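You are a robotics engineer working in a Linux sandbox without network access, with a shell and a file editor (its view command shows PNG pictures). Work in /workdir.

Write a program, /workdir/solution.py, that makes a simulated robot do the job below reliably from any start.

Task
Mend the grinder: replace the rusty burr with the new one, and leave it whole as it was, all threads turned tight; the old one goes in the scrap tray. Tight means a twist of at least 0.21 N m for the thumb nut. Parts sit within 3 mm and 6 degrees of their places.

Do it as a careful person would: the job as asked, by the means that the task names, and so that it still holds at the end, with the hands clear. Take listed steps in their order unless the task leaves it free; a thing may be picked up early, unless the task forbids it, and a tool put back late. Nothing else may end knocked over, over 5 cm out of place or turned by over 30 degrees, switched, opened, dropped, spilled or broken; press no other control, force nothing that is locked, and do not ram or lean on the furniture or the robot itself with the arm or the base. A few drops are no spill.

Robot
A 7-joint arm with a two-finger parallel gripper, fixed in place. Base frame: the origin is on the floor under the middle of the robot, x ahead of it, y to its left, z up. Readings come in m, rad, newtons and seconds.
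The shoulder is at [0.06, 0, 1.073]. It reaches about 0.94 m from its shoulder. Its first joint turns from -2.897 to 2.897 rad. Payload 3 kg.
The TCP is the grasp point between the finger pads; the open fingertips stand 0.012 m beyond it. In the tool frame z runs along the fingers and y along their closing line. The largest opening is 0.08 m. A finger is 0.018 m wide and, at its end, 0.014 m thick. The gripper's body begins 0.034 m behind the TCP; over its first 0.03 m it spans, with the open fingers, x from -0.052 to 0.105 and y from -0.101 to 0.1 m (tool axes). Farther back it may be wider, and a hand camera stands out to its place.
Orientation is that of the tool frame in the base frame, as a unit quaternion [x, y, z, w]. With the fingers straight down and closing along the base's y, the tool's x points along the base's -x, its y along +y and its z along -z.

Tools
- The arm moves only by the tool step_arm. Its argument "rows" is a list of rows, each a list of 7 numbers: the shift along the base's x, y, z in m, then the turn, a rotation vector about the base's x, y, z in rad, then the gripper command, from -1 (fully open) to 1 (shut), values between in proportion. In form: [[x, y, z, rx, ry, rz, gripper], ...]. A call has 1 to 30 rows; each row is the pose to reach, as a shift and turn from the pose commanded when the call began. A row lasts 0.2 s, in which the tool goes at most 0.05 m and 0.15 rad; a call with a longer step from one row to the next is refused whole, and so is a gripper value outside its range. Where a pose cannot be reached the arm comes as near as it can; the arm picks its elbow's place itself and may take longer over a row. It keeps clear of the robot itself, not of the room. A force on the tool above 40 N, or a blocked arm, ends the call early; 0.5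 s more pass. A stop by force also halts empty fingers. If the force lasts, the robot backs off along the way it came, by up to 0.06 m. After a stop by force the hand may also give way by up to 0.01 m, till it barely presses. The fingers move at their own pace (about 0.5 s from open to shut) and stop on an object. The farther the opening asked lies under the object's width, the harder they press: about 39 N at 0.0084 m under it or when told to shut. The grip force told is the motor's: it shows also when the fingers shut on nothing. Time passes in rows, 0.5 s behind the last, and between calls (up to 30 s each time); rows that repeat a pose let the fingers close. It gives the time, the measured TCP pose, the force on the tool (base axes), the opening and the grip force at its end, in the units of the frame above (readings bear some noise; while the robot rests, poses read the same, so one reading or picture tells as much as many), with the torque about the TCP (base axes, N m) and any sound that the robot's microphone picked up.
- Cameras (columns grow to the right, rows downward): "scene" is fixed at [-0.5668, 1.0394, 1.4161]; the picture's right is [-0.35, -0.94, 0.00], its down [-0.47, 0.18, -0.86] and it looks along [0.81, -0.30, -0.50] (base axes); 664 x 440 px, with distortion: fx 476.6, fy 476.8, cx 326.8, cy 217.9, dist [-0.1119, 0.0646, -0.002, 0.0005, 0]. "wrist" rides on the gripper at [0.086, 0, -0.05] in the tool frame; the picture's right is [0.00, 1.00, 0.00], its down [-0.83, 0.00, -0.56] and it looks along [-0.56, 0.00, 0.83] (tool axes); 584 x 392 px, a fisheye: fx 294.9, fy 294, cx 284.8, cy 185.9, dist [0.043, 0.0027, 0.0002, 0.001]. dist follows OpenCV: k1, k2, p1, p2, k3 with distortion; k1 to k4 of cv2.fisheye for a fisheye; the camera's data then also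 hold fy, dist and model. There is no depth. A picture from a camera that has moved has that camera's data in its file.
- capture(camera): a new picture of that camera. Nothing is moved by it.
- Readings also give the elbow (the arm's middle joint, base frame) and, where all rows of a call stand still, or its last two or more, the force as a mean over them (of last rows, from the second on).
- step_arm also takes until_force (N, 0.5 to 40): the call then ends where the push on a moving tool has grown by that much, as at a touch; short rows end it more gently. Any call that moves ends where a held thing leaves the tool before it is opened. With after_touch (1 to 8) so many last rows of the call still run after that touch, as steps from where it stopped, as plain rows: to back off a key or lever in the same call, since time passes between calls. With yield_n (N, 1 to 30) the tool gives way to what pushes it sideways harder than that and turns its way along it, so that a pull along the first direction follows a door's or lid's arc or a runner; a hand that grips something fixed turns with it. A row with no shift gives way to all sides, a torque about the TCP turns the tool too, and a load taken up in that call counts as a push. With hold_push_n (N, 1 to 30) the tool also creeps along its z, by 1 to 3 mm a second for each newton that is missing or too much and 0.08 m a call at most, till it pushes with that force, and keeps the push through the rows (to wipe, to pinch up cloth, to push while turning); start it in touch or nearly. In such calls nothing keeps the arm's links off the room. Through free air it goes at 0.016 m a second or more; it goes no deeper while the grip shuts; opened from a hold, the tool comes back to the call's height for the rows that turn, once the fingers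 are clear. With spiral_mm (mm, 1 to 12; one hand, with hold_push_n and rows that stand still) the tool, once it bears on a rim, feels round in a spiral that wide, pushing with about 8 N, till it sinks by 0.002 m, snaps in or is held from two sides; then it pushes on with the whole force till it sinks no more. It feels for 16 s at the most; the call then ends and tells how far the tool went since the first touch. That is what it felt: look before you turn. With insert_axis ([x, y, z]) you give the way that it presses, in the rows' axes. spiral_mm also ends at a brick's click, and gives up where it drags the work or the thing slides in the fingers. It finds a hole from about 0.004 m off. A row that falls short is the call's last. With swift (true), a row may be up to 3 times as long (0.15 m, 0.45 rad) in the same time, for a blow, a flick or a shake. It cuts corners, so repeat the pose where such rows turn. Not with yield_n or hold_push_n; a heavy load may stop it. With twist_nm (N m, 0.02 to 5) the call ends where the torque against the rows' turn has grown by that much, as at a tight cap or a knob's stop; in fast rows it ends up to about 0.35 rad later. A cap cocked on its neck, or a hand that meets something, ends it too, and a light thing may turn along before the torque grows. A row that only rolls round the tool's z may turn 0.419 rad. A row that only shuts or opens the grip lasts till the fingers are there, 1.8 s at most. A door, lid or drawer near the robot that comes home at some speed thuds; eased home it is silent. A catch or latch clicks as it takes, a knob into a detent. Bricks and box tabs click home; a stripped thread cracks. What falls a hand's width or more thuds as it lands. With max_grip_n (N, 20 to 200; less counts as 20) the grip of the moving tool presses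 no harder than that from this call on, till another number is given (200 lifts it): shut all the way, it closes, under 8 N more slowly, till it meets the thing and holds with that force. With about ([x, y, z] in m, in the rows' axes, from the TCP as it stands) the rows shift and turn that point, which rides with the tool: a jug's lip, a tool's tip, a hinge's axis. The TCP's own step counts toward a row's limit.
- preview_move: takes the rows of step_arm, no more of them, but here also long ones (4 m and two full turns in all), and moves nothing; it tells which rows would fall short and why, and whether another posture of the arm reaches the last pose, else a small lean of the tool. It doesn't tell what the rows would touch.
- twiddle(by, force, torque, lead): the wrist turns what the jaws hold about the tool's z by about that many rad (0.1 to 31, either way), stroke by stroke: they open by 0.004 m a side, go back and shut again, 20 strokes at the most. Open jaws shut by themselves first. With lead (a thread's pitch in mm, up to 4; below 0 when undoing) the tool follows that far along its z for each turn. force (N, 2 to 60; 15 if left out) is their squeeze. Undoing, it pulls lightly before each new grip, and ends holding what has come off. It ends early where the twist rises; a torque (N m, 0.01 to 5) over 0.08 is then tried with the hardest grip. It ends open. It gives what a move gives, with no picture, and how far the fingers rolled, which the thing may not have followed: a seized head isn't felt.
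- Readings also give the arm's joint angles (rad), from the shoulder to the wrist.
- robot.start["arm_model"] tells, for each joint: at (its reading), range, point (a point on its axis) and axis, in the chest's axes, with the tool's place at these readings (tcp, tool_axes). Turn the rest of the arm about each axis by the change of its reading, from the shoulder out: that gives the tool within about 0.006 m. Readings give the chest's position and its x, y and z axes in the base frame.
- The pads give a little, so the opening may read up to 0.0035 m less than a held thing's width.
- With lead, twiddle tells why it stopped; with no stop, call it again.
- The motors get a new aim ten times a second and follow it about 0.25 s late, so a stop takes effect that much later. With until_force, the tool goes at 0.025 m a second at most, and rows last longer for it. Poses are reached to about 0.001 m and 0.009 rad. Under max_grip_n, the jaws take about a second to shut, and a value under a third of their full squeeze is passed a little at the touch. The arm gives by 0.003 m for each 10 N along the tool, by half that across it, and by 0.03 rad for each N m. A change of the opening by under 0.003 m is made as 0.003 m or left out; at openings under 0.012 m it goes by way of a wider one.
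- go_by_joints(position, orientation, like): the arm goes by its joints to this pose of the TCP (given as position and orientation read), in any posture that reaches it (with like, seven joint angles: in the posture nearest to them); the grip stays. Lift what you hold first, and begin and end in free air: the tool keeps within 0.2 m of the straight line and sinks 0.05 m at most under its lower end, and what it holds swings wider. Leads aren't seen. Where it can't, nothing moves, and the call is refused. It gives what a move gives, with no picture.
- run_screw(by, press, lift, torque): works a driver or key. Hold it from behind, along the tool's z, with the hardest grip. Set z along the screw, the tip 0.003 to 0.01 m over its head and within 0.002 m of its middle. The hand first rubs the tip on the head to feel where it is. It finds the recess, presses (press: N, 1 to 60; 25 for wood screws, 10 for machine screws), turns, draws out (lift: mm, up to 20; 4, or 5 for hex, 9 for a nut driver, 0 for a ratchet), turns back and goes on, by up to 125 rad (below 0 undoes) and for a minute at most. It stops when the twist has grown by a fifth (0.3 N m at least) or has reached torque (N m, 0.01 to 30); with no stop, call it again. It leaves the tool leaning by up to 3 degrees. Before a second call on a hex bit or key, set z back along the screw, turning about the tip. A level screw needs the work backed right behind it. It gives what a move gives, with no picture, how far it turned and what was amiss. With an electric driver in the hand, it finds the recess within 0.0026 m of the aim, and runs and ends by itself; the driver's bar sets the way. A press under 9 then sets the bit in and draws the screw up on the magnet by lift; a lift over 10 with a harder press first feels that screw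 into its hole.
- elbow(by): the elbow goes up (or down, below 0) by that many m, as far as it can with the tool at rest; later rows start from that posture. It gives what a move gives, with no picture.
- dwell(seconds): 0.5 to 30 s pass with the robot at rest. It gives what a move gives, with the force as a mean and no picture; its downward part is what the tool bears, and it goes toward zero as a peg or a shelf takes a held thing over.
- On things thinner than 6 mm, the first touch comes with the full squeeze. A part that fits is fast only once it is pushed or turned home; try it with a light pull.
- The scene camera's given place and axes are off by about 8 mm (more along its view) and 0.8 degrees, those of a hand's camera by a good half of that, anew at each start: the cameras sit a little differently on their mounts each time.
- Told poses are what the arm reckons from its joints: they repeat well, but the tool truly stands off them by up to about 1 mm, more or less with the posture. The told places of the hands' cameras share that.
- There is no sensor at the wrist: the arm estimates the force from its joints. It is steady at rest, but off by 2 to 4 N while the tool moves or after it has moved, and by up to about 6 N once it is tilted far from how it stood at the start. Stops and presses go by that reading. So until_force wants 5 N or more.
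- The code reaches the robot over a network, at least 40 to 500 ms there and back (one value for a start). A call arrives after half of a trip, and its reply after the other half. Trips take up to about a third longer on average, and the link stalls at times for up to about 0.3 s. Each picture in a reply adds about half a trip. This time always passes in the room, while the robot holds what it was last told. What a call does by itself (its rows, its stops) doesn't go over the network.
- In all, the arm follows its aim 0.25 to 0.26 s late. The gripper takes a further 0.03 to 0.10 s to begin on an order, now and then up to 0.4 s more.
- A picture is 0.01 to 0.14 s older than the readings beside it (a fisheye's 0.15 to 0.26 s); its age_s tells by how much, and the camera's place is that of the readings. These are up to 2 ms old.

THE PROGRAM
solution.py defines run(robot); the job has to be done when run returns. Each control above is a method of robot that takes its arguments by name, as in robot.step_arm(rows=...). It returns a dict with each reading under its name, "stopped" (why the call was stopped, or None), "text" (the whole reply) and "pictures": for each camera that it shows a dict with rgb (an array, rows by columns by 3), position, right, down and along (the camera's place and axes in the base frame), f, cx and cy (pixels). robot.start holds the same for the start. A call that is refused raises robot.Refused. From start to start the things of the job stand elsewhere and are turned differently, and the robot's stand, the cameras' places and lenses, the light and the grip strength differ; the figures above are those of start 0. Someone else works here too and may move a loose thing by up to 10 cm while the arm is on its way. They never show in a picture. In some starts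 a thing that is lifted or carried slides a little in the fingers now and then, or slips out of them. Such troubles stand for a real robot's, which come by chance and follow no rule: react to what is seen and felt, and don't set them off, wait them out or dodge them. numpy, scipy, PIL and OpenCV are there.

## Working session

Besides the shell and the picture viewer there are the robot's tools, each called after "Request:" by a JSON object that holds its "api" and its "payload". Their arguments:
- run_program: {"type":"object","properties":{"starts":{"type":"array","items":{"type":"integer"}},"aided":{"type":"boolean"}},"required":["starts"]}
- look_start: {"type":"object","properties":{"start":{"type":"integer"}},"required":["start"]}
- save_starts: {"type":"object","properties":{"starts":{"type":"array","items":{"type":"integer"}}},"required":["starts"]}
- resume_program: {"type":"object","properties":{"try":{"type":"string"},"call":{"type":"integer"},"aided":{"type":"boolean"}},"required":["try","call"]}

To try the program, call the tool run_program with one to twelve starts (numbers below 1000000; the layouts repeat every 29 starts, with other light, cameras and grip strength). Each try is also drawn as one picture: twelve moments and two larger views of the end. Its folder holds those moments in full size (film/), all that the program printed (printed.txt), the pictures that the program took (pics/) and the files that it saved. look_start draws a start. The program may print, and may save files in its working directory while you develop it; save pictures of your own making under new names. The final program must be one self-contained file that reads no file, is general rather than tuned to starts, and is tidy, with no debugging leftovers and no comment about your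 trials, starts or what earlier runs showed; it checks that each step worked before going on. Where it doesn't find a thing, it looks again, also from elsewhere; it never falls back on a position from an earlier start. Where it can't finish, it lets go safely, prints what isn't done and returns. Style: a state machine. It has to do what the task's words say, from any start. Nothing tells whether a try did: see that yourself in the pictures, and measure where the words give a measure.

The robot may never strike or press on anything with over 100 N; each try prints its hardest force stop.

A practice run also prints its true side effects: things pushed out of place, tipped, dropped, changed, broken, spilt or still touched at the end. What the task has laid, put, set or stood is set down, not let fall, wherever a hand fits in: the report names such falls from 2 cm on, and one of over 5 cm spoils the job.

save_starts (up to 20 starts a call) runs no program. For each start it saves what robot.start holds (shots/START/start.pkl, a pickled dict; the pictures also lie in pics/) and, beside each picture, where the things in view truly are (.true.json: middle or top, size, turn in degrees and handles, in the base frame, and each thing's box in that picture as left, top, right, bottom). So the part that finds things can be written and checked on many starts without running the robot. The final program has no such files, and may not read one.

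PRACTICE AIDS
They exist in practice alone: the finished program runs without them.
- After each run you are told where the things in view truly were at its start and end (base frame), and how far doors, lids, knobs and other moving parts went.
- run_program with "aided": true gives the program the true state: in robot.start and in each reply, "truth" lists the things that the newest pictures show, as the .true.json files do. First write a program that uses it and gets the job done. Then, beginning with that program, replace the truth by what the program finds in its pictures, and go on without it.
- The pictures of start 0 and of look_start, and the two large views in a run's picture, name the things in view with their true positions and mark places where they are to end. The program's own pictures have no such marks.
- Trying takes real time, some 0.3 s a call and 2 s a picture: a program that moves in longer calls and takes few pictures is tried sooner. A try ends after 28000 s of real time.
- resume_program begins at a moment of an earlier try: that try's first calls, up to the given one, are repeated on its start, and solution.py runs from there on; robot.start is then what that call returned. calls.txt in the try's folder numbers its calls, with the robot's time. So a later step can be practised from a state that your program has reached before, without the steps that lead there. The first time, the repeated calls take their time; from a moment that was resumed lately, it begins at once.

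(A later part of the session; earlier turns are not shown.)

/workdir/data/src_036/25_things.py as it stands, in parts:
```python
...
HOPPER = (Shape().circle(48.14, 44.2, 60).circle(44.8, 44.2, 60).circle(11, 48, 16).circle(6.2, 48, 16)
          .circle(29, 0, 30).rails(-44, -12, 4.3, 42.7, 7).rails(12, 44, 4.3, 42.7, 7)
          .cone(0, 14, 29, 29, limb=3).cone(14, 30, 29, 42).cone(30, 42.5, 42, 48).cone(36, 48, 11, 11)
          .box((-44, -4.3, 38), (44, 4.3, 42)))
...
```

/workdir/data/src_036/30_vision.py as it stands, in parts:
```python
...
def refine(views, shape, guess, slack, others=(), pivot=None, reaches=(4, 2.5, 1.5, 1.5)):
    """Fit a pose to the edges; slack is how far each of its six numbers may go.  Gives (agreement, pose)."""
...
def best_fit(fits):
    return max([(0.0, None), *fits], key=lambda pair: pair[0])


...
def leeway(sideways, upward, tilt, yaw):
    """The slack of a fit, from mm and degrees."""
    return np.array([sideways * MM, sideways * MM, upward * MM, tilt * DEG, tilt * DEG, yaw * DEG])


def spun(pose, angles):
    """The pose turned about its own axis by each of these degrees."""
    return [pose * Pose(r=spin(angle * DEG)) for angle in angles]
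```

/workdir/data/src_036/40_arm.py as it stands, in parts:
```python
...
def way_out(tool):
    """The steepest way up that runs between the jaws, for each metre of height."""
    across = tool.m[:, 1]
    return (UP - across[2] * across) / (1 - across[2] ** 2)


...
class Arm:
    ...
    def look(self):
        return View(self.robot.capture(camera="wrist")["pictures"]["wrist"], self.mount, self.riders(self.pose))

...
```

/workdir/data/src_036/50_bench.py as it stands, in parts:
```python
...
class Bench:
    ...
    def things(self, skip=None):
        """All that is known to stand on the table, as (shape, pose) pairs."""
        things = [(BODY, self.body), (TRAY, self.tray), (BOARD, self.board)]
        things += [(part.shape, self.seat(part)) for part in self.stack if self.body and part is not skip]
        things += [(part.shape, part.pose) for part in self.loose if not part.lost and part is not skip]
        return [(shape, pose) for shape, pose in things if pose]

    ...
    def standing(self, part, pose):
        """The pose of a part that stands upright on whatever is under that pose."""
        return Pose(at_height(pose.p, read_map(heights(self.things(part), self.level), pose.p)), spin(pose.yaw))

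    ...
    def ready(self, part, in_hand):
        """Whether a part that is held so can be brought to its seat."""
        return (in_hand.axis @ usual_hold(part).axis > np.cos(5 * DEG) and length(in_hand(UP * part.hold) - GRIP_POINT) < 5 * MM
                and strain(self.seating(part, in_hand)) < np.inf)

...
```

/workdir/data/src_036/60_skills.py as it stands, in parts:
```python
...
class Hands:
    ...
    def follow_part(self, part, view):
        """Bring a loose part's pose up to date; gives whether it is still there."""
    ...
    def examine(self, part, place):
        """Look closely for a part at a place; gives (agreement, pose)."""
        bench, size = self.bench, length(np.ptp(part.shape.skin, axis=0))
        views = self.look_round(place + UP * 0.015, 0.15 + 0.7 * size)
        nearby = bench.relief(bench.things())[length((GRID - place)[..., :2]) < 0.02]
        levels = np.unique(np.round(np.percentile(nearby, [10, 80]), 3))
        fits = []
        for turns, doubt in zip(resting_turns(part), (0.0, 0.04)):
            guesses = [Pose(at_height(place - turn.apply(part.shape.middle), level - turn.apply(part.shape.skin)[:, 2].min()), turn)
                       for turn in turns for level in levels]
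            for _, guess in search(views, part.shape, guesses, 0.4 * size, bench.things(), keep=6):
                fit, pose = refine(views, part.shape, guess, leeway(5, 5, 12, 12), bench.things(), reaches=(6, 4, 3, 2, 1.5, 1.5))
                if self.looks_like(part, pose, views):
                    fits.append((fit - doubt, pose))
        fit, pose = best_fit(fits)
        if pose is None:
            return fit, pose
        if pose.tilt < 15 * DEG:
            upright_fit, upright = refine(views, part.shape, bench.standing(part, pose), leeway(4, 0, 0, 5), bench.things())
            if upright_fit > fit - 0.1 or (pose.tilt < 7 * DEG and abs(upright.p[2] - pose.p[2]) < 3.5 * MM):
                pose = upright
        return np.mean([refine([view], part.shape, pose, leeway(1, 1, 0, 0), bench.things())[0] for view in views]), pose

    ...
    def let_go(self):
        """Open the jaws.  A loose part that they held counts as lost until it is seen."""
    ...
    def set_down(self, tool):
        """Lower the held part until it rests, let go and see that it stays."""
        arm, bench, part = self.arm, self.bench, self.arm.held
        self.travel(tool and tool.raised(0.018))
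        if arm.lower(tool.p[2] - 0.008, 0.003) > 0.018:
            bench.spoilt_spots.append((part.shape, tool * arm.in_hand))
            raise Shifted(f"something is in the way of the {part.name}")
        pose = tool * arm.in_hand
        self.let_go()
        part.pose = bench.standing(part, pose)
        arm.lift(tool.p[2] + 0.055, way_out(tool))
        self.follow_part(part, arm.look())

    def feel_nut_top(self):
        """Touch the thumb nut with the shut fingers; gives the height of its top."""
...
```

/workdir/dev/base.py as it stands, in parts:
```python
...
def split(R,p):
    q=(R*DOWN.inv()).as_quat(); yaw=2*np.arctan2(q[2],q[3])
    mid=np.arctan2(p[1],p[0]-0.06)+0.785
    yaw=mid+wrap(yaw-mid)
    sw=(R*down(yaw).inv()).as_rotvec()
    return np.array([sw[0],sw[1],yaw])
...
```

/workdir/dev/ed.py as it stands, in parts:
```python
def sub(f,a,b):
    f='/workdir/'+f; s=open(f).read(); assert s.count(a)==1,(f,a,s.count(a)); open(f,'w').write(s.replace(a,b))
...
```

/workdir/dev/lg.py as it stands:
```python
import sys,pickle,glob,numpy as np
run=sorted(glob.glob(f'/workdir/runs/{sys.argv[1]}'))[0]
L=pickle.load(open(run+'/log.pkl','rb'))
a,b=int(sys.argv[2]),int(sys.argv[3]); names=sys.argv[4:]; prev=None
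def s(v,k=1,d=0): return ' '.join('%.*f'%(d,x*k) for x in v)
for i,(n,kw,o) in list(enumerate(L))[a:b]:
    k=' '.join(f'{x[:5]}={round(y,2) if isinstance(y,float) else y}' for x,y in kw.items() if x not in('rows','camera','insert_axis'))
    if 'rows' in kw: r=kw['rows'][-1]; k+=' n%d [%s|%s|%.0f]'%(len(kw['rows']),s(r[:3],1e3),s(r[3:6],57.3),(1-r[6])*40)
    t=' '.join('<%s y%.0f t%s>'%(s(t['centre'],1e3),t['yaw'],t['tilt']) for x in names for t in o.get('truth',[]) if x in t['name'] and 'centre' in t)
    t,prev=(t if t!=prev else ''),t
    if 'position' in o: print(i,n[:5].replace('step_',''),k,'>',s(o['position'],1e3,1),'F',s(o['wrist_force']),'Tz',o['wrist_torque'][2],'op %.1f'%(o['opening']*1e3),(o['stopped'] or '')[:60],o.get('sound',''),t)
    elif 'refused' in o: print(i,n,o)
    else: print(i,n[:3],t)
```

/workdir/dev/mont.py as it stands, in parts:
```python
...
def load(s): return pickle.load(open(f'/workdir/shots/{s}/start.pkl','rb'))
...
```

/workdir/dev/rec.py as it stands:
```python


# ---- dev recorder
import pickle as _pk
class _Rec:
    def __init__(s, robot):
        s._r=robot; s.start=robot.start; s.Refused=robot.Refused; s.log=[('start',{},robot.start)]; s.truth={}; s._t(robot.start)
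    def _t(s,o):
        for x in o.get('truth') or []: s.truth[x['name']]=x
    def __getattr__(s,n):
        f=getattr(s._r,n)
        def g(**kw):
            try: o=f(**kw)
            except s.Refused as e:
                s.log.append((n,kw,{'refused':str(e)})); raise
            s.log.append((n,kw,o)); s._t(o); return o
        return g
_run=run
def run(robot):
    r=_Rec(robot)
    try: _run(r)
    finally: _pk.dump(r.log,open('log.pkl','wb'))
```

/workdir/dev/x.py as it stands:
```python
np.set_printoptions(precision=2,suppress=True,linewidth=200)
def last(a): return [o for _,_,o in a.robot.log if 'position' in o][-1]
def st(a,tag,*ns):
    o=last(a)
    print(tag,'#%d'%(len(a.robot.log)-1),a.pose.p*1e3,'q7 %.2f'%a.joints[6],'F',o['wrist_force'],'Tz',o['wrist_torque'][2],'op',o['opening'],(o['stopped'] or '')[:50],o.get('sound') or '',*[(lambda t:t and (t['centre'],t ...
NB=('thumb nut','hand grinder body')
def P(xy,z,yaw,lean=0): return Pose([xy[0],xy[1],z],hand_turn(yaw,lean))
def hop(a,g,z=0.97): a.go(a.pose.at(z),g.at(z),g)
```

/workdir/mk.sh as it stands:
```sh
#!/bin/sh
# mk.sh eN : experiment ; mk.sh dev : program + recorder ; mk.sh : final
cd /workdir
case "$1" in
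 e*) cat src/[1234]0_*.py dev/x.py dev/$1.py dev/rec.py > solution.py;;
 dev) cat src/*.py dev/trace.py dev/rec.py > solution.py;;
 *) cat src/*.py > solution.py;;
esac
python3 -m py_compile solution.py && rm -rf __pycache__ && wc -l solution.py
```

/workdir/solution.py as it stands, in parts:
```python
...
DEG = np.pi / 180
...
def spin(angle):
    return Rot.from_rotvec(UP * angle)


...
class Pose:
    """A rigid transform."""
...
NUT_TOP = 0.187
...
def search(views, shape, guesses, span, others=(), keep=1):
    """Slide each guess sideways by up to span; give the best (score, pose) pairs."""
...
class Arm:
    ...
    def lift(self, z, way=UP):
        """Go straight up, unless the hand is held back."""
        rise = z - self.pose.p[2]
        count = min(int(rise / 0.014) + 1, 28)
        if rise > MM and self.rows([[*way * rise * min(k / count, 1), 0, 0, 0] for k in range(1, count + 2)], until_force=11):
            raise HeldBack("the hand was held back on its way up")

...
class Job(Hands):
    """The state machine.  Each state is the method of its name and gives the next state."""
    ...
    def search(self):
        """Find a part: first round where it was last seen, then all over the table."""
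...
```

```bash
cd /workdir && cat > dev/res.py <<'E'
# res.py RUN CALL lostname : dev build that takes up an earlier try at that call
import sys,glob,re,pickle,os,numpy as np
run=sorted(glob.glob('/workdir/runs/'+sys.argv[1]))[0]; call=int(sys.argv[2]); lost=sys.argv[3:]
tr=open(run+'/trace.txt').read(); L=pickle.load(open(run+'/log.pkl','rb')); T={}
for _,_,o in L[:call+1]:
    for x in o.get('truth') or []: T[x['name']]=x
m=re.search(r'calibrate \S+ \[(.*?)\] (\S+) .*mount \[(.*)\]',tr); top=float(re.search(r'feel_nut_top (\S+)',tr).group(1))
f=lambda s:[float(x)*1e-3 for x in s.split()]
b=np.array(f(m.group(1))); S={}
for n,(tn,h) in {'new burr':('new burr',.015),'rusty burr':('rusty burr',.015),'ring burr':('ring burr',.016),'hopper':('bean hopper',.024),'crank':('grinder crank',.019),'thumb nut':('thumb nut',.009)}.items():
    t=T.get(tn)
    if t is None: continue
    y=np.radians(t['yaw']); p=np.array(t['centre'])-[0,0,h]-(n=='crank')*.043*np.array([np.cos(y),np.sin(y),0])
    if n in lost or np.linalg.norm((p-b)[:2])>.02: S[n]=([float(v) for v in p],float(y),n in lost)
os.system('/workdir/mk.sh dev')
open('/workdir/solution.py','a').write(f'''
_init=Job.__init__
def _resumed(s,robot):
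    _init(s,robot); b=s.bench
    s.arm.mount.error=np.array({f(m.group(3))}); s.nut_top={top}; b.level=s.nut_top-NUT_TOP
    b.body=Pose({b.tolist()},spin({m.group(2)}*DEG)); b.loose=[]; s.arm.grip=1-s.arm.opening/.04
    for part in [b.rusty]+b.order:
        x={S}.get(part.name)
        if x:
            if part in b.stack: b.stack.remove(part)
            part.pose,part.lost=Pose(x[0],spin(x[1])),x[2]; b.loose.append(part)
        elif part is b.burr: b.stack.insert(0,part)
    s.arm.lift(b.level+.28)
Job.__init__=_resumed
''')
print(S)
E
sed -n 20,40p runs/035_start75/trace.txt; sed -n 60,72p runs/035_start75/trace.txt; sed -n 280,288p runs/035_start75/calls.txt | cut -c1-150; python3 dev/res.py 035_start75 285 hopper
```

```text
#152 follow_part crank True 0.54 [261.3 438.3 738.4] tilt 1.0 | err [ 1.3  0.3 -0.6] tilt 0 dyaw 0.2
#152 set_aside == done t 291
#156 follow_body 0.73 [305.3 615.4 719.8] -30.5 | err [ 0.3  0.4 -0.2] 0.5
#162 follow_body 0.57 [305.7 615.4 719.8] -30.6 | err [ 0.7  0.4 -0.2] 0.4
#162 take_off == done t 312
#163 follow_hold hopper 0.73 off [ 0.2 -0.1  0.3] lean -0.0  0.1 | err [-0.   0.3 -0.2] tilt 0 dyaw 0.5
#163 parking hopper cost 2.3
#164 set_aside TROUBLE the hopper has slipped out of the fingers 0.73
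#166 recover == done t 320
#184 examine hopper 0.58 [201.8 621.6 755.5] tilt 67.4 | err [ 0.8  0.6 -0.5] tilt 67 dyaw -104.0
#184 search == done t 362
#188 follow_body 0.67 [305.4 614.8 719.8] -30.5 | err [ 0.4 -0.2 -0.2] 0.5
#193 follow_body 0.69 [305.1 614.8 719.8] -30.3 | err [ 0.1 -0.2 -0.2] 0.7
#193 take_off == done t 387
#194 follow_hold ring burr 0.70 off [0.6 0.1 0. ] lean 47.6  0.2 | err [ 1.3 -0.1  0. ] tilt 0
#194 parking ring burr cost 2.0
#198 lower 7.8 [ 97.5 561.1 743.7]
#201 follow_part ring burr True 0.51 [100.4 560.3 735.7] tilt 0.5 | err [ 1.4  0.3 -0.3] tilt 0
#201 set_aside == done t 407
#205 follow_body 0.69 [305.1 615.  719.8] -30.5 | err [ 0.1 -0.  -0.2] 0.5
#210 follow_body 0.73 [305.2 615.  719.8] -30.5 | err [ 0.2  0.  -0.2] 0.5
#256 parking ring burr cost 2.1
#261 lower 5.2 [379.6 400.8 744.3]
#264 follow_part ring burr True 0.51 [377.6 399.5 735.7] tilt 0.1 | err [-1.4 -0.5 -0.3] tilt 0
#264 set_aside == done t 560
#267 follow_part ring burr True 0.54 [377.8 399.9 735.7] tilt 0.3 | err [-1.2 -0.1 -0.3] tilt 0
#270 pick_up == done t 570
#274 follow_hold ring burr 0.76 off [ 0.6 -0.3  0.6] lean 47.1  0.2 | err [ 0.6 -0.9  0.5] tilt 0
#274 follow_body 0.70 [305.  614.8 719.8] -30.3 | err [-0.  -0.2 -0.2] 0.7
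#277 lower 6.4 [303.1 616.  827.6]
#284 inspect_seat ring burr True 0.68 amiss False [304.9 615.  820.3] tilt 1.1 | err [-0.1 -0.   0.3] tilt 0
#284 fit == done t 604
#285 pick_up TROUBLE there is no room for the hand 0.68
#286 recover == done t 609
280 598.0 s capture
281 599.5 s step_arm
282 602.4 s step_arm
283 603.8 s step_arm
284 604.0 s capture
285 605.9 s step_arm
286 609.0 s step_arm
287 612.4 s step_arm
288 612.6 s capture
1892 solution.py
{'rusty burr': ([0.226, 0.792, 0.724], 0.20943951023931956, False), 'hopper': ([0.201, 0.621, 0.732], -0.9075712110370514, True), 'crank': ([0.26, 0.481, 0.72], -1.5707963267948966, False), 'thumb nut': ([0.136, 0.638, 0.72], -1.7627825445142729, False)}
```

Request:
{"api": "resume_program", "payload": {"try": "035_start75", "call": 285, "aided": true}}

```text
start 75: the program ran to its end; ended at 1175 s after 255 calls; force stops 0; side effects: none; picture: runs/037_start75/film.png
truly, at the start (base frame, m): hand grinder body middle [0.305, 0.615, 0.81], turned -31.0 degrees; new burr middle [0.521, 0.561, 0.743], turned -139.0 degrees; ring burr middle [0.305, 0.615, 0.82], turned -31.0 degrees; bean hopper middle [0.305, 0.615, 0.852], turned -31.0 degrees; grinder crank middle [0.342, 0.593, 0.895], turned -31.0 degrees; thumb nut middle [0.305, 0.615, 0.898], turned -31.0 degrees; rusty burr middle [0.305, 0.615, 0.819], turned -31.0 degrees; mill scrap top [0.224, 0.783, 0.724], turned -54.0 degrees
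truly, at the end (base frame, m): hand grinder body middle [0.306, 0.615, 0.81], turned -31.0 degrees; new burr middle [0.305, 0.615, 0.819], turned 43.0 degrees; ring burr middle [0.305, 0.615, 0.82], turned -31.0 degrees; bean hopper middle [0.305, 0.615, 0.852], turned -30.0 degrees; grinder crank middle [0.342, 0.592, 0.895], turned -32.0 degrees; thumb nut middle [0.306, 0.615, 0.898], turned -135.0 degrees; rusty burr middle [0.226, 0.792, 0.739], turned 12.0 degrees; mill scrap top [0.231, 0.794, 0.724], turned -48.0 degrees
pick_up: the fingers met something on their way to the hopper
the thumb nut is tight at 0.57 N m
the grinder is mended, and the rusty burr is in the scrap tray
```

```bash
cd /workdir && cut -c1-150 runs/037_start75/trace.txt | head -60; python3 dev/lg.py 035_start75 162 168 "mill scrap" "bean hopper" | cut -c1-260
```

```text
#17 survey 0.78 [305.4 614.2 719.8] -30.3 | err [ 0.4 -0.8 -0.2] 0.7
#35 examine hopper 0.59 [201.7 621.6 755.8] tilt 67.5 | err [ 0.7  0.6 -0.2] tilt 67 dyaw -88.6
#35 search == done t 679
#35 best_grip hopper w 4 angles [  3.3 -37.9 184.5]
#39 follow_part hopper True 0.54 [201.6 621.  755.3] tilt 66.8 | err [ 0.6  0.  -0.7] tilt 67 dyaw -89.2
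#43 pick_up == done t 700
#44 follow_hold hopper 0.26 off [ 17.9 -39.8  -7.4] lean -25.3  66.8 | err [ 4.6  3.  -0.7] tilt 64 dyaw -90.2
#44 parking hopper cost 1.6
#47 regain_posture 
#51 lower 8.4 [ 60.8 701.8 761.5]
#54 follow_part hopper True 0.62 [ 21.1 684.3 743.6] tilt 0.4 | err [ 0.1  0.3 -0.4] tilt 0 dyaw -107.4
#54 set_aside == done t 738
#54 best_grip hopper w 22 angles [  0.3  -0.3 136.6]
#58 follow_part hopper True 0.69 [ 21.4 684.1 743.7] tilt 0.2 | err [ 0.4  0.1 -0.3] tilt 0 dyaw -103.8
#61 pick_up TROUBLE the fingers met something on their way to the hopper 0.69
#62 recover == done t 760
#78 examine hopper 0.76 [ 20.9 684.4 743.8] tilt 0.0 | err [-0.1  0.4 -0.2] tilt 0 dyaw -179.7
#78 search == done t 790
#78 best_grip hopper w 22 angles [ 0.   0.  64.3]
#82 follow_part hopper True 0.79 [ 21.6 684.4 744. ] tilt 0.6 | err [ 0.6  0.4 -0. ] tilt 0 dyaw -179.5
#85 pick_up == done t 808
#89 follow_hold hopper 0.73 off [ 0.6 -0.1 -0.4] lean -0.1  0.5 | err [ 0.6 -0.1 -0.2] tilt 0 dyaw -179.3
#89 follow_body 0.63 [305.1 615.7 719.8] -30.2 | err [ 0.1  0.7 -0.2] 0.8
#93 lower 6.4 [304.  615.6 876.6]
#100 inspect_seat hopper True 0.81 amiss False [304.6 615.9 851.9] tilt 0.5 | err [ 0.6 -0.1 -0.1] tilt 0 dyaw 0.1
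#100 fit == done t 839
#100 best_grip crank w 22 angles [ 0.  0. 90.]
#104 follow_part crank True 0.52 [260.9 438.4 738.8] tilt 1.2 | err [ 0.9  0.4 -0.2] tilt 0 dyaw -0.1
#108 pick_up == done t 856
#111 follow_hold crank 0.54 off [ 0.8 -0.6 -2.5] lean 0.6  0.3 | err [ 0.4 -0.1 -0.1] tilt 4 dyaw 0.5
#111 follow_body 0.77 [304.6 615.9 719.8] -30.1 | err [-0.4  0.9 -0.2] 0.9
#115 lower 15.6 [304.2 615.9 902.9]
#116 feel_for_hole [305.  614.5 891.1]
#117 lower 3.8 [305.1 614.7 891.1]
#124 inspect_seat crank True 0.57 amiss False [343.3 592.7 893.2] tilt 3.4 | err [0.3 0.7 1.2] tilt 5 dyaw 0.7
#124 fit == done t 892
#124 best_grip thumb nut w 27 angles [  0.   0. 124.]
#128 follow_part thumb nut True 0.69 [136.8 637.8 728.8] tilt 0.1 | err [ 0.8 -0.2 -0.2] tilt 0
#131 pick_up == done t 907
#134 follow_hold thumb nut 0.77 off [ 0.2 -0.1 -0.3] lean -0.3  0.4 | err [ 0.1 -0.3 -0.7] tilt 0
#134 follow_body 0.57 [304.9 615.6 719.8] -32.7 | err [-0.1  0.6 -0.2] -1.7
#137 lower 5.5 [304.9 615.1 909.8]
#144 inspect_seat thumb nut True 0.61 amiss False [304.7 616.2 902.6] tilt 1.6 | err [-0.3  1.2 -1.4] tilt 0
#144 fit == done t 930
#148 follow_body 0.57 [305.  615.9 719.8] -32.7 | err [-0.   0.9 -0.2] -1.7
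#155 nut_stroke 1 29 proud 4.8
#163 nut_twist 0.00
#171 nut_stroke 1 82 proud 4.0
#179 nut_twist 0.01
#203 nut_stroke 1 19 proud 1.1
#211 nut_twist -0.01
#231 nut_stroke 1 35 proud 0.0
#234 nut_twist 0.57
#235 tighten == done t 1134
#242 crank_skew -1.6 fit 0.50 body 0.48 [306.  615.6 719.8] -30.6 | err [ 0.   0.6 -0.2] 0.4 true [-31.0, -32.0]
#249 feel_nut_top 0.9068
#253 follow_tray 0.74
#253 follow_part rusty burr True 0.71 [226.8 793.  739. ] tilt 0.2 | err [ 0.8  1.  -0. ] tilt 0
#253 check == done t 1169
#255 finish == done t 1175
162 cap <306 615 937 y-31 t0>
163 cap 
164   n29 [-266 105 -149|-0 0 -13|11] > 203.7 655.5 909.9 F -2 -0 -2 Tz 0.07 op 10.7 stopped in row 6: the held thing left the tool; the commande  <200 623 756 y-52 t67>
165   n2 [0 0 0|0 0 0|36] > 203.9 655.4 909.9 F -2 -0 -2 Tz 0.08 op 35.7   <201 621 756 y-52 t67>
166  until=11 n5 [0 0 55|0 0 0|36] > 204.7 655.2 965.4 F -0 0 -1 Tz 0.14 op 35.7   
167   n2 [0 0 0|0 0 0|80] > 204.7 655.2 965.3 F -1 0 -1 Tz 0.15 op 79.8   
```

View /workdir/runs/037_start75/film.png

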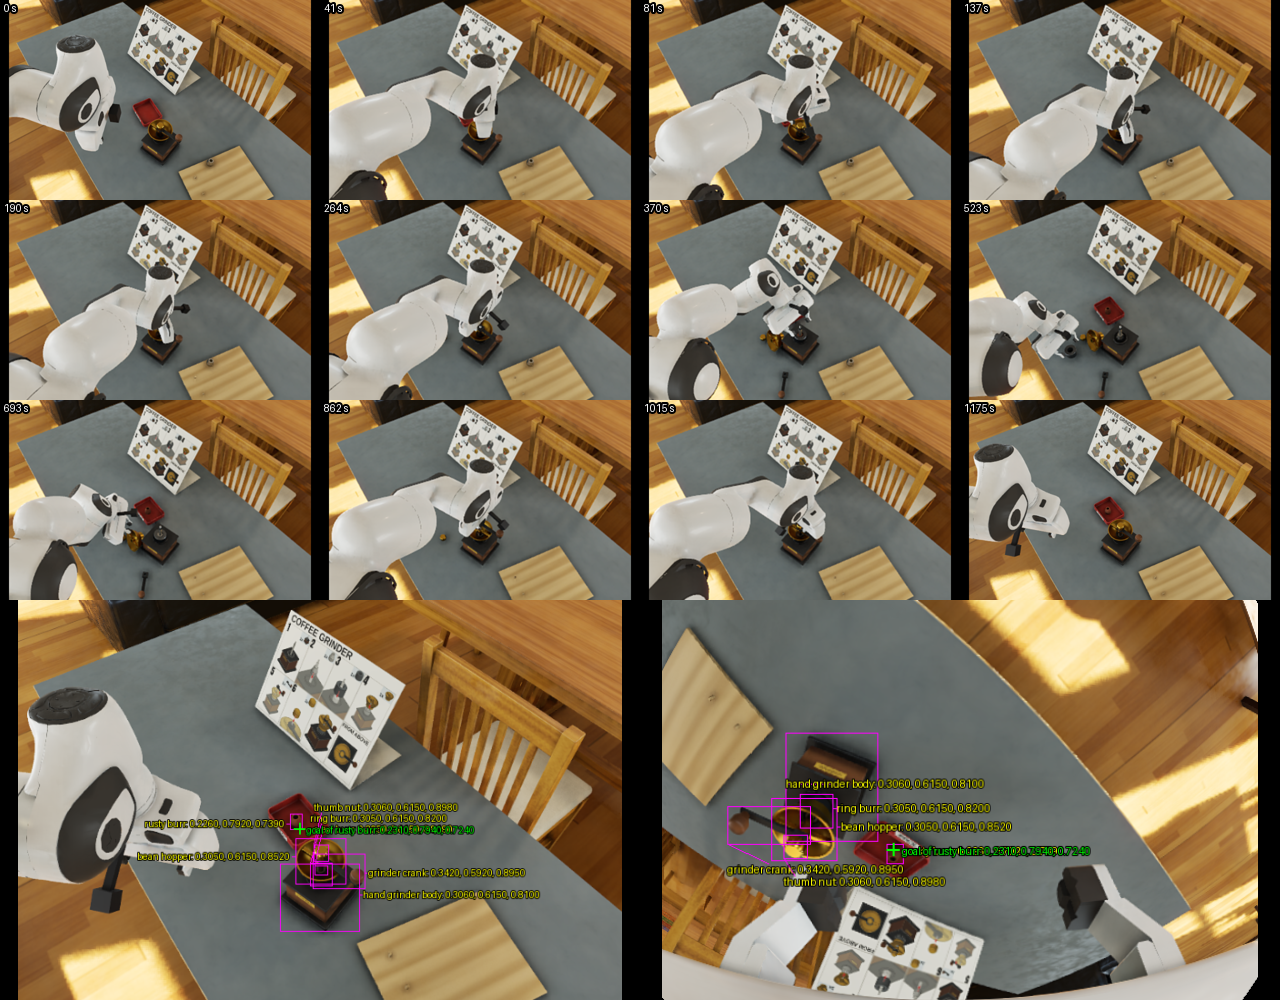

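```bash
cd /workdir && python3 - <<'E'
import pickle
L=pickle.load(open('runs/035_start75/log.pkl','rb')); prev=None
for i,(n,k,o) in enumerate(L[:290]):
    for x in o.get('truth') or []:
        if x['name'] in('mill scrap','scrap tray'):
            key=(x['name'],x.get('centre') or x.get('top'),x['yaw'])
            if x['name']=='mill scrap' and key!=prev: print(i,key); prev=key
E
sed -n 40,50p runs/035_start75/trace.txt; python3 dev/lg.py 035_start75 210 222 "rusty burr"| cut -c1-260; cat src/30_vision.py
```

```text
0 ('mill scrap', [0.224, 0.783, 0.724], -54.0)
164 ('mill scrap', [0.231, 0.794, 0.724], -48.0)
#210 follow_body 0.73 [305.2 615.  719.8] -30.5 | err [ 0.2  0.  -0.2] 0.5
#210 take_off == done t 430
#213 follow_hold rusty burr 0.71 off [0.8 0.3 0.5] lean 47.6  0.3 | err [0.9 0.1 0.1] tilt 0
#213 follow_tray 0.67
#217 lower 8.4 [229.3 793.  751.3]
#220 follow_part rusty burr True 0.77 [226.4 792.2 738.8] tilt 0.4 | err [ 0.4  0.2 -0.2] tilt 0
#220 scrap == done t 452
#224 follow_part new burr True 0.76 [521.2 561.9 742.8] tilt 0.2 | err [ 0.2  0.9 -0.2] tilt 0
#228 pick_up == done t 475
#232 follow_hold new burr 0.77 off [0.4 0.  0.5] lean 47.4  0.7 | err [ 1.2 -0.1  0.7] tilt 1
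#232 follow_body 0.74 [304.7 615.4 719.8] -30.6 | err [-0.3  0.4 -0.2] 0.4
210 cap <305 615 929 y-32 t0>
211   n23 [-80 164 -124|0 -0 47|18] > 224.1 780.0 813.9 F -1 -2 -1 Tz 0.24 op 28.5   <226 780 805 y15 t0>
212   n5 [-0 -0 -26|-0 -0 -0|18] > 223.9 780.3 787.6 F -1 -1 -1 Tz -0.07 op 28.5   <226 781 779 y15 t0>
213 cap 
214   n6 [5 13 7|-3 14 0|18] > 228.3 794.2 795.5 F -0 -1 0 Tz -0.01 op 28.5   <228 794 786 y15 t14>
215   n5 [0 -1 -27|0 0 0|18] > 228.9 793.6 768.4 F -1 -1 -2 Tz 0.2 op 28.3   <228 793 759 y12 t15>
216  until=7 n14 [0 0 -25|0 0 0|18] > 228.9 794.0 751.3 F -1 -0 0 Tz 0.05 op 28.0 stopped in row 12: the force on the tool changed by as much   <228 794 742 y12 t14>
217  until=7 n8 [0 0 -8|0 0 0|18] > 229.3 793.0 751.3 F -1 0 0 Tz -0.03 op 28.0 stopped in row 5: the force on the tool changed by as much a  <229 793 742 y12 t14>
218   n2 [0 0 0|0 0 0|50] > 229.3 793.0 751.3 F -1 0 -0 Tz -0.02 op 50.0   <226 792 739 y12 t0>
219  until=11 n6 [0 0 60|0 0 0|50] > 229.3 792.7 810.7 F -2 -2 -0 Tz 0.05 op 50.0   
220 cap 
221   n29 [173 -137 151|39 52 -133|50] > 401.9 655.6 961.9 F -1 -0 -0 Tz 0.09 op 50.0   
# ------------------------------------------------------------------ vision

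class Mount:
    """How a camera's true place differs from the told one: shift (3) and turn (3)."""

    def __init__(self):
        self.error = np.zeros(6)


class View:
    """A picture with its camera; hand lists the (shape, pose) pairs that ride in front of it."""

    def __init__(self, picture, mount, hand):
        self.rgb = np.asarray(picture["rgb"])[..., :3].astype(np.float32)
        axes = np.array([picture["right"], picture["down"], picture["along"]], float).T
        self.told = Pose(picture["position"], Rot.from_matrix(axes))
        self.focal = np.array([picture["f"], picture.get("fy", picture["f"])])
        self.centre = np.array([picture["cx"], picture["cy"]])
        self.dist = np.r_[picture.get("dist", []), np.zeros(5)]
        self.fisheye = picture.get("model") == "fisheye"
        self.mount, self.hand = mount, hand
        soft = cv2.GaussianBlur(self.rgb, (0, 0), 0.7)
        self.dx = cv2.Scharr(soft, cv2.CV_32F, 1, 0) / 32
        self.dy = cv2.Scharr(soft, cv2.CV_32F, 0, 1) / 32
        self.level = cv2.GaussianBlur(self.rgb.mean(2), (0, 0), 2.0)

    def camera(self, change=0.0):
        return self.told.changed(self.mount.error + change)

    def project(self, points, change=0.0):
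        q, k = self.camera(change).local(points), self.dist
        if self.fisheye:
            r = np.maximum(np.hypot(q[..., 0], q[..., 1]), 1e-9)
            t = np.arctan2(r, q[..., 2])
            s = t * t
            flat = q[..., :2] * (t * (1 + s * (k[0] + s * (k[1] + s * (k[2] + s * k[3])))) / r)[..., None]
        else:
            depth = np.maximum(q[..., 2], 1e-3)
            x, y = q[..., 0] / depth, q[..., 1] / depth
            s = np.minimum(x * x + y * y, 1.5)
            gain = 1 + s * (k[0] + s * (k[1] + s * k[4]))
            flat = np.stack([x * gain + 2 * k[2] * x * y + k[3] * (s + 2 * x * x),
                             y * gain + k[2] * (s + 2 * y * y) + 2 * k[3] * x * y], -1)
        return flat * self.focal + self.centre

    def shows(self, pixels, border=4):
        size = np.array(self.rgb.shape[1::-1])
        return ((pixels > border) & (pixels < size - 1 - border)).all(-1)

    def sees(self, point):
        pixel = self.project(point)
        return self.shows(pixel, 25) and self.clear[int(pixel[1]), int(pixel[0])]

    def cover(self, things):
        """The pixels on which the (shape, pose) pairs appear."""
        mask = np.zeros(self.level.shape, np.uint8)
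        for shape, pose in things:
            for cloud in shape.solids:
                points = pose(cloud)
                points = points[self.camera().local(points)[:, 2] > 0.015]
                if len(points):
                    cv2.fillConvexPoly(mask, cv2.convexHull(self.project(points).astype(np.int32)), 1)
        return mask > 0

    @cached_property
    def clear(self):
        """The pixels that the hand does not hide."""
        return ~grown(self.cover(self.hand), 14)

    @cached_property
    def colour(self):
        """Logarithms of red over green, of blue over green and of the brightness."""
        soft = cv2.GaussianBlur(self.rgb, (0, 0), 1.0) + 8
        return np.log(np.dstack([soft[..., 0] / soft[..., 1], soft[..., 2] / soft[..., 1], soft.mean(2)]))

    @cached_property
    def oddity(self):
        """How much each pixel differs from its wider surroundings."""
        around = cv2.medianBlur(self.rgb.astype(np.uint8), 61).astype(np.float32)
        return np.abs(np.log((cv2.GaussianBlur(self.rgb, (0, 0), 1.0) + 15) / (around + 15))).max(2)

    def edge_points(self, shape, pose, others=()):
        """Visible outline points of a shape, with their pixels and normals."""
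        camera = self.camera()
        points, tangents = shape.outline(pose.local(camera.p))
        world = pose(points)
        sight = camera.p - world
        far = length(sight)[:, None]
        steps = np.minimum(np.r_[2:70:2, 70:150:5] * MM, far - 0.025)
        rays = world[:, None] + (sight / far)[:, None] * steps[..., None]
        hidden = shape.contains(pose.local(rays), -0.4 * MM).any(1)
        for other, place in [*others, *self.hand]:
            hidden |= other.contains(place.local(rays), 0.8 * MM).any(1)
        pixels = self.project(world)
        way = self.project(pose(points + tangents * 1e-4)) - pixels
        normals = way[:, ::-1] * [1, -1] / np.maximum(length(way), 1e-9)[:, None]
        keep = ~hidden & self.shows(pixels)
        return points[keep], pixels[keep], normals[keep]

    def contrast(self, pixels, normals):
        """Strength of the edges across the normals; 1 is a faint edge."""
        across = (sample(self.dx, pixels) * normals[..., :1] + sample(self.dy, pixels) * normals[..., 1:])
        return length(across) / (1.5 + 0.035 * sample(self.level, pixels))

    @cached_property
    def edge_maps(self):
        """For each of twelve directions, how surely an edge lies at or beside a pixel."""
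        xx, xy, yy = ((a * b).sum(2) for a, b in ((self.dx, self.dx), (self.dx, self.dy), (self.dy, self.dy)))
        maps = []
        for angle in np.arange(12) * np.pi / 12:
            c, s = float(np.cos(angle)), float(np.sin(angle))
            power = np.maximum(c * c * xx + 2 * c * s * xy + s * s * yy, 0)
            strength = np.sqrt(power) / (1.5 + 0.035 * self.level)
            sure = np.clip((strength - 0.6) / (strength + 0.8), 0, 1) * (power / (xx + yy + 1e-3)) ** 4
            sure = 0.3 * sure + 0.7 * cv2.dilate(sure, np.ones((3, 3), np.uint8))
            sure[[0, -1]] = sure[:, [0, -1]] = 0
            maps.append(sure * 255)
        return np.array(maps, np.uint8)

    def nearest_edges(self, pixels, normals, reach):
        """Offset and strength of the best edge along each normal."""
        offsets = np.arange(-reach - 1, reach + 1.01, 0.5)
        profile = self.contrast(pixels[:, None] + normals[:, None] * offsets[:, None], normals[:, None])
        left, mid, right = profile[:, :-4], profile[:, 2:-2], profile[:, 4:]
        peak = (mid >= profile[:, 1:-3]) & (mid > profile[:, 3:-1])
        worth = peak * np.sqrt(mid) * np.exp(-0.7 * (offsets[2:-2] / reach) ** 2)
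        rows, best = np.arange(len(pixels)), worth.argmax(1)
        a, b, c = left[rows, best], mid[rows, best], right[rows, best]
        fine = np.clip(0.5 * (c - a) / np.maximum(2 * b - a - c, 1e-6), -0.6, 0.6)
        return offsets[2:-2][best] + fine, b * peak[rows, best]


def sample(image, pixels):
    grid = np.clip(pixels, -9, 9999).astype(np.float32)
    return cv2.remap(image, grid[..., 0], grid[..., 1], cv2.INTER_LINEAR, borderMode=cv2.BORDER_REPLICATE)


def grown(image, radius):
    disc = cv2.getStructuringElement(cv2.MORPH_ELLIPSE, (2 * radius + 1, 2 * radius + 1))
    return cv2.dilate(image.astype(np.float32), disc).astype(image.dtype)


def shrunk(mask, radius):
    return ~grown(~mask, radius)


def nearest_views(views, point, count):
    return sorted((view for view in views if view.sees(point)), key=lambda view: length(view.told.p - point))[:count]


def search(views, shape, guesses, span, others=(), keep=1):
    """Slide each guess sideways by up to span; give the best (score, pose) pairs."""
    found = []
    for guess in guesses:
        step = 2.0 * min(length(v.camera().p - guess.p) / v.focal[0] for v in views)
        ticks = np.arange(-int(span / step), int(span / step) + 1) * step
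        shifts = np.stack(np.meshgrid(ticks, ticks), -1).reshape(-1, 2).astype(np.float32)
        total, count = np.zeros(len(shifts)), 8
        for view in views:
            points, pixels, normals = view.edge_points(shape, guess, others)
            slope = np.array([view.project(guess(points) + d) - view.project(guess(points) - d)
                              for d in np.eye(3)[:2] * 5 * MM], np.float32) / (10 * MM)
            rows, columns = view.level.shape
            u = np.clip(shifts @ slope[..., 0] + (pixels[:, 0] + 0.5), 0, columns - 1).astype(int)
            v = np.clip(shifts @ slope[..., 1] + (pixels[:, 1] + 0.5), 0, rows - 1).astype(int)
            way = np.round(np.arctan2(normals[:, 1], normals[:, 0]) * 12 / np.pi).astype(int) % 12
            total += view.edge_maps[way, v, u].sum(1) / 255
            count += len(points)
        found.append((total.max() / count, guess.moved([*shifts[total.argmax()], 0])))
    return sorted(found, key=lambda pair: -pair[0])[:keep]


def match_edges(view, shape, pose, reach, others=()):
    """Pair outline points with edges: (points, pixels, normals, weights, offsets)."""
    points, pixels, normals = view.edge_points(shape, pose, others)
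    if len(points) == 0:
        return points, pixels, normals, np.zeros(0), np.zeros(0)
    offsets, strength = view.nearest_edges(pixels, normals, reach)
    return points, pixels + normals * offsets[:, None], normals, np.clip((strength - 0.6) / 0.9, 0, 1), offsets


def adjust(views, matches, base, state, slack, scale, pivot=0 * UP):
    """Robust least squares over a pose's change (6) and the camera mount's (6)."""
    def misses(x):
        pose = base.changed(x, pivot)
        return np.concatenate([((view.project(pose(m[0]), x[6:]) - m[1]) * m[2]).sum(1)
                               for view, m in zip(views, matches)])

    free = np.flatnonzero(slack)
    trust = np.concatenate([m[3] for m in matches])
    miss = misses(state)
    slopes = np.array([misses(state + 1e-5 * np.eye(12)[i]) - miss for i in free]).T / 1e-5 * slack[free]
    step = np.zeros(len(free))
    for width in (3 * scale, 2 * scale, scale, scale, scale):
        weight = 2 * trust / (1 + ((miss + slopes @ step) / width) ** 2) ** 2
        step = -np.linalg.solve(slopes.T * weight @ slopes + np.eye(len(free)),
                                slopes.T @ (weight * miss) + state[free] / slack[free])
    state = state.copy()
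    state[free] += step * slack[free]
    return state


def agreement(matches):
    """The share of the outline that lies on edges; a short outline counts for less."""
    return sum((m[3] * (np.abs(m[4]) < 0.9)).sum() for m in matches) / sum(len(m[3]) + 12 for m in matches)


def refine(views, shape, guess, slack, others=(), pivot=None, reaches=(4, 2.5, 1.5, 1.5)):
    """Fit a pose to the edges; slack is how far each of its six numbers may go.  Gives (agreement, pose)."""
    state, pose, slack = np.zeros(12), guess, np.r_[slack, np.zeros(6)]
    pivot = shape.middle if pivot is None else pivot
    for reach in reaches:
        matches = [match_edges(view, shape, pose, reach, others) for view in views]
        state = adjust(views, matches, guess, state, slack, reach / 2, pivot)
        pose = guess.changed(state, pivot)
    return agreement([match_edges(view, shape, pose, 1.5, others) for view in views]), pose


def best_fit(fits):
    return max([(0.0, None), *fits], key=lambda pair: pair[0])


def locate(views, shape, guesses, span, slack, others=(), keep=2):
    """Search round the guesses and refine: gives (agreement, pose)."""
    found = search(views, shape, guesses, span, others, keep) if views else []
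    return best_fit(refine(views, shape, pose, slack, others) for _, pose in found)


def calibrate(views, shape, guess, height_slack):
    """Find the camera's mount and a standing thing's pose together; gives (agreement, pose)."""
    mount, matches = views[0].mount, []
    for view in views:
        guesses = [guess.raised(dz * MM) for dz in range(-15, 16, 3)]
        _, pose = locate([view], shape, guesses, 30 * MM, leeway(9, 9, 1, 5))
        matches.append(match_edges(view, shape, pose, 1.5))
    slack = np.r_[leeway(20, height_slack / MM, 0, 9), leeway(8, 8, 1, 1)]
    state, mount.error = np.zeros(12), np.zeros(6)
    for scale in (20, 6, 3):
        state = adjust(views, matches, guess, state, slack, scale)
    mount.error, pose = state[6:], guess.changed(state)
    return np.median([agreement([match_edges(view, shape, pose, 1.5)]) for view in views]), pose


def leeway(sideways, upward, tilt, yaw):
    """The slack of a fit, from mm and degrees."""
    return np.array([sideways * MM, sideways * MM, upward * MM, tilt * DEG, tilt * DEG, yaw * DEG])


def spun(pose, angles):
    """The pose turned about its own axis by each of these degrees."""
    return [pose * Pose(r=spin(angle * DEG)) for angle in angles]
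```

```bash
cd /workdir && python3 - <<'E'
import sys; sys.path.insert(0,'dev')
from ed import *
sub('src/60_skills.py','''        if pose is None:
            return fit, pose
        if pose.tilt < 15 * DEG:''','''        if pose is None:
            return fit, pose
        if part is bench.hopper:
            fit, pose = best_fit(refine(views, HOPPER, guess, leeway(1, 1, 1, 8), bench.things())
                                 for guess in spun(pose, range(0, 180, 10)))
        if pose.tilt < 15 * DEG:''')
sub('src/60_skills.py','''        pose = tool * arm.in_hand
        self.let_go()
        part.pose = bench.standing(part, pose)
        arm.lift(tool.p[2] + 0.055, way_out(tool))
        self.follow_part(part, arm.look())
''','''        self.let_go()
        part.pose = bench.standing(part, tool * arm.in_hand)
        arm.lift(tool.p[2] + 0.055, way_out(tool))
        if bench.ready(part, arm.in_hand):
            self.follow_part(part, arm.look())
''')
E
cat dev/ed.py; sed -n 70,80p runs/035_start81/trace.txt;  python3 dev/res.py 035_start81 321 crank
```

```text
def sub(f,a,b):
    f='/workdir/'+f; s=open(f).read(); assert s.count(a)==1,(f,a,s.count(a)); open(f,'w').write(s.replace(a,b))
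def between(f,a,b,new):
    f='/workdir/'+f; s=open(f).read(); i=s.index(a); j=s.index(b,i+1) if b else len(s); open(f,'w').write(s[:i]+new+s[j:])
#299 inspect_seat hopper True 0.85 amiss False [244. 577. 852.] tilt 0.4 | err [-1.  0.  0.] tilt 0 dyaw 0.3
#299 fit == done t 658
#303 follow_part crank False 0.14 [310.3 411.4 738.6] tilt 0.7 | err [ -5.7 -34.6  -0.4] tilt 0 dyaw -3.4
#303 pick_up TROUBLE the crank is not where it was 0.14
#304 recover == done t 676
#320 examine crank 0.70 [315.5 446.4 738.8] tilt 0.0 | err [-0.5  0.4 -0.2] tilt 0 dyaw -0.5
#320 search == done t 709
#321 pick_up TROUBLE there is no room for the hand 0.77
#322 recover == done t 718
#338 survey 0.84 [243.9 577.2 719.8] -75.9 | err [-1.1  1.2 -0.2] 0.1
#354 examine crank 0.00 none
1895 solution.py
{'rusty burr': ([0.063, 0.711, 0.724], 0.24434609527920614, False), 'crank': ([0.3167504534768032, 0.48899345089172486, 0.72], -1.5882496193148399, True), 'thumb nut': ([0.1, 0.56, 0.72], -1.4835298641951802, False)}
```

Request:
{"api": "resume_program", "payload": {"try": "035_start81", "call": 321, "aided": true}}

```text
start 81: the program ran to its end; ended at 1338 s after 258 calls; force stops 0; side effects: none; picture: runs/038_start81/film.png
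truly, at the start (base frame, m): hand grinder body middle [0.245, 0.576, 0.81], turned -77.0 degrees; new burr middle [0.478, 0.514, 0.743], turned -9.0 degrees; ring burr middle [0.245, 0.576, 0.82], turned -77.0 degrees; bean hopper middle [0.245, 0.576, 0.852], turned -77.0 degrees; grinder crank middle [0.255, 0.534, 0.895], turned -77.0 degrees; thumb nut middle [0.245, 0.576, 0.898], turned -77.0 degrees; rusty burr middle [0.245, 0.576, 0.819], turned -77.0 degrees; mill scrap top [0.064, 0.71, 0.724], turned -68.0 degrees
truly, at the end (base frame, m): hand grinder body middle [0.245, 0.576, 0.81], turned -77.0 degrees; new burr middle [0.245, 0.577, 0.819], turned 138.0 degrees; ring burr middle [0.245, 0.576, 0.82], turned -78.0 degrees; bean hopper middle [0.245, 0.577, 0.852], turned -76.0 degrees; grinder crank middle [0.254, 0.535, 0.895], turned -79.0 degrees; thumb nut middle [0.245, 0.576, 0.898], turned 144.0 degrees; rusty burr middle [0.063, 0.711, 0.739], turned 14.0 degrees; mill scrap top [0.064, 0.71, 0.724], turned -68.0 degrees
fit: the thumb nut has slipped out of the fingers
the thumb nut is tight at 0.47 N m
the grinder is mended, and the rusty burr is in the scrap tray
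```

```bash
cd /workdir && cut -c1-150 runs/038_start81/trace.txt | head -48; sed -n 80,90p runs/035_start81/trace.txt
```

```text
#17 survey 0.81 [242.9 577.1 719.8] -75.9 | err [-2.1  1.1 -0.2] 0.1
#33 examine crank 0.65 [315.6 446.2 738.8] tilt 0.0 | err [-0.4  0.2 -0.2] tilt 0 dyaw -0.4
#33 search == done t 787
#33 best_grip crank w 25 angles [-20.    0.5  88.6]
#37 follow_part crank True 0.73 [315.8 447.5 738.7] tilt 1.3 | err [-0.2  1.5 -0.3] tilt 0 dyaw -0.0
#40 pick_up == done t 803
#41 follow_hold crank 0.52 off [  1.8  85.2 -19.5] lean 22.7  1.7 | err [-0.2  2.9 -6.3] tilt 0 dyaw -0.4
#41 parking crank cost 1.7
#44 lower 0.4 [267.4 302.9 748.9]
#46 set_aside == done t 820
#62 examine crank 0.65 [281.7 338.3 738.8] tilt 0.0 | err [-0.3  0.3 -0.2] tilt 0 dyaw 0.1
#62 search == done t 855
#62 best_grip crank w 22 angles [ 0.   0.  67.1]
#66 follow_part crank True 0.59 [282.9 339.2 738.6] tilt 1.3 | err [ 0.9  1.2 -0.4] tilt 0 dyaw 0.5
#70 pick_up == done t 874
#73 follow_hold crank 0.76 off [-0.1 -1.3 -0.2] lean -0.3  0.7 | err [-0.7  0.7  0.6] tilt 1 dyaw 0.3
#73 follow_body 0.71 [244.1 576.8 719.8] -76.1 | err [-0.9  0.8 -0.2] -0.1
#76 lower 17.5 [243.6 578.4 902.5]
#77 feel_for_hole [244.5 577.1 890.3]
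#78 lower 5.3 [244.4 577.1 890.3]
#85 inspect_seat crank True 0.70 amiss False [254.3 533.2 893.6] tilt 3.2 | err [-0.7  0.2  1.6] tilt 5 dyaw 0.5
#85 fit == done t 907
#85 best_grip thumb nut w 27 angles [ 0.  0. 35.]
#89 follow_part thumb nut True 0.78 [ 99.4 559.8 728.8] tilt 0.0 | err [-0.6 -0.2 -0.2] tilt 0
#93 pick_up == done t 926
#94 fit TROUBLE the thumb nut has slipped out of the fingers 0.78
#96 recover == done t 935
#113 examine thumb nut 0.71 [135.1 544.9 728.8] tilt 0.0 | err [-0.9 -0.1 -0.2] tilt 0
#113 search == done t 973
#113 best_grip thumb nut w 27 angles [ 36.8 -36.7 225.1]
#118 follow_part thumb nut True 0.69 [135.3 545.3 728.8] tilt 0.0 | err [-0.7  0.3 -0.2] tilt 0
#121 pick_up == done t 994
#122 follow_hold thumb nut 0.80 off [-0.1 -0.1 -4.5] lean 52.8  0.8 | err [0.4 0.2 0.1] tilt 0
#122 parking thumb nut cost 1.7
#126 lower 8.3 [ 78.6 501.5 738.4]
#128 set_aside == done t 1014
#146 examine thumb nut 0.74 [ 79.6 500.3 728.8] tilt 0.0 | err [-0.4  0.3 -0.2] tilt 0
#146 search == done t 1057
#146 best_grip thumb nut w 27 angles [  0.   0. 150.]
#150 follow_part thumb nut True 0.67 [ 80.1 500.3 728.7] tilt 0.2 | err [ 0.1  0.3 -0.3] tilt 0
#153 pick_up == done t 1075
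#156 follow_hold thumb nut 0.74 off [-0.2  0.3 -0.9] lean 0.0  0.0 | err [-0.7 -0.3 -0.4] tilt 0
#156 follow_body 0.73 [244.3 576.9 719.8] -75.7 | err [-0.7  0.9 -0.2] 0.3
#160 lower 5.4 [244.9 576.2 910.3]
#167 inspect_seat thumb nut True 0.64 amiss False [244.4 577.2 902.6] tilt 0.6 | err [-0.6  1.2 -1.4] tilt 0
#167 fit == done t 1101
#171 follow_body 0.74 [244.2 577.1 719.8] -75.7 | err [-0.8  1.1 -0.2] 0.3
#182 nut_stroke 1 44 proud 4.3
#354 examine crank 0.00 none
#360 regain_posture 
#363 examine crank 0.65 [315.7 446.5 738.8] tilt 0.0 | err [-0.3  0.5 -0.2] tilt 0 dyaw -0.2
#363 search == done t 818
#364 pick_up TROUBLE there is no room for the hand 0.72
#365 recover == done t 827
#379 survey 0.82 [243.8 577.1 719.8] -75.9 | err [-1.2  1.1 -0.2] 0.1
#395 examine crank 0.39 [318.3 532.5 738.8] tilt 0.0 | err [ 2.3 86.5 -0.2] tilt 0 dyaw 179.3
#401 examine crank 0.64 [315.7 446.3 738.8] tilt 0.0 | err [-0.3  0.3 -0.2] tilt 0 dyaw -0.3
#401 search == done t 902
#402 pick_up TROUBLE there is no room for the hand 0.73
```

```bash
cd /workdir && ls runs | wc -l; for d in runs/0[123]*; do if [ -f $d/trace.txt ]; then x=$(grep -h "slipped\|not where it was" $d/printed.txt | head -3 | tr '\n' ';'); [ -n "$x" ] && echo "$d $x"; fi; done; ls -d runs/0[23]*/trace.txt | wc -l
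```

```text
101
runs/024_start17 take_off: the rusty burr has slipped out of the fingers;
runs/024_start29 take_off: the ring burr has slipped out of the fingers;
runs/027_start22 pick_up: the crank is not where it was;
runs/027_start25 pick_up: the hopper is not where it was;check: the grinder is not where it was;
runs/030_start26 pick_up: the new burr is not where it was;
runs/031_start10 take_off: the hopper has slipped out of the fingers;
runs/031_start25 pick_up: the hopper is not where it was;
runs/031_start26 pick_up: the new burr is not where it was;
runs/032_start60 pick_up: the hopper is not where it was;
runs/032_start62 fit: the crank has slipped out of the fingers;
runs/035_start75 set_aside: the hopper has slipped out of the fingers;
runs/035_start79 take_off: the rusty burr has slipped out of the fingers;
runs/035_start81 take_off: the hopper has slipped out of the fingers;pick_up: the crank is not where it was;
runs/036_start75 pick_up: the crank is not where it was;
runs/036_start81 fit: the hopper has slipped out of the fingers;
runs/038_start81 fit: the thumb nut has slipped out of the fingers;
52
```

```bash
cd /workdir && cat > dev/slips.py <<'E'
import pickle,glob,numpy as np,sys,re
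N={'new burr':'new burr','rusty burr':'rusty burr','ring burr':'ring burr','hopper':'bean hopper','crank':'grinder crank','thumb nut':'thumb nut'}
for d in sorted(glob.glob('/workdir/runs/'+(sys.argv[1] if len(sys.argv)>1 else '')+'*/trace.txt')):
    d=d[:-10]; ms=re.findall(r'#(\d+) (\w+) TROUBLE the (.*) has slipped',open(d+'/trace.txt').read())
    if not ms: continue
    L=pickle.load(open(d+'/log.pkl','rb'))
    for c,st,n in ms:
        c=int(c); T={}
        for _,_,o in L[:c+4]:
            for x in o.get('truth') or []: T[x['name']]=x
        if not T: continue
        b=np.array(T['hand grinder body']['centre'])-[0,0,.09]; t=T[N[n]]; p=[o for _,_,o in L[:c] if 'position' in o][-1]
        print(d[14:],st,n,'from',np.round((p['position']-b)*1e3),'at',np.round((L[c][2]['position']-b)*1e3),'dt %.1f'%(L[c][2]['t']-p['t']),'lands',np.round((t['centre']-b)*1e3),t['tilt'])
E
python3 dev/slips.py
```

```text
024_start17 take_off rusty burr from [ -0.   1. 107.] at [  0.   1. 137.] dt 1.8 lands [ 0.  1. 99.] 0
024_start29 take_off ring burr from [ -0.  -1. 106.] at [  1.   0. 165.] dt 3.0 lands [ -1.   1. 100.] 0
031_start10 take_off hopper from [ -1.   1. 156.] at [ -1.   0. 220.] dt 3.0 lands [  0.   0. 132.] 0
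032_start62 fit crank from [  43. -136.   12.] at [  43. -136.   54.] dt 1.2 lands [  43. -179.   19.] 0
035_start75 set_aside hopper from [  1.   0. 240.] at [-101.   40.  190.] dt 4.1 lands [-104.    6.   36.] 67
035_start79 take_off rusty burr from [ -2.   0. 107.] at [ -2.  -0. 163.] dt 2.6 lands [-1.  0. 99.] 0
035_start81 take_off hopper from [ -1.   1. 155.] at [ -0.   1. 179.] dt 1.7 lands [  0.   0. 132.] 0
036_start81 fit hopper from [-46. 165.  49.] at [-44. 157. 110.] dt 2.1 lands [-47. 160.  24.] 0
038_start81 fit thumb nut from [-146.  -15.   15.] at [-122.  -13.  153.] dt 3.4 lands [-109.  -31.    9.] 0
```

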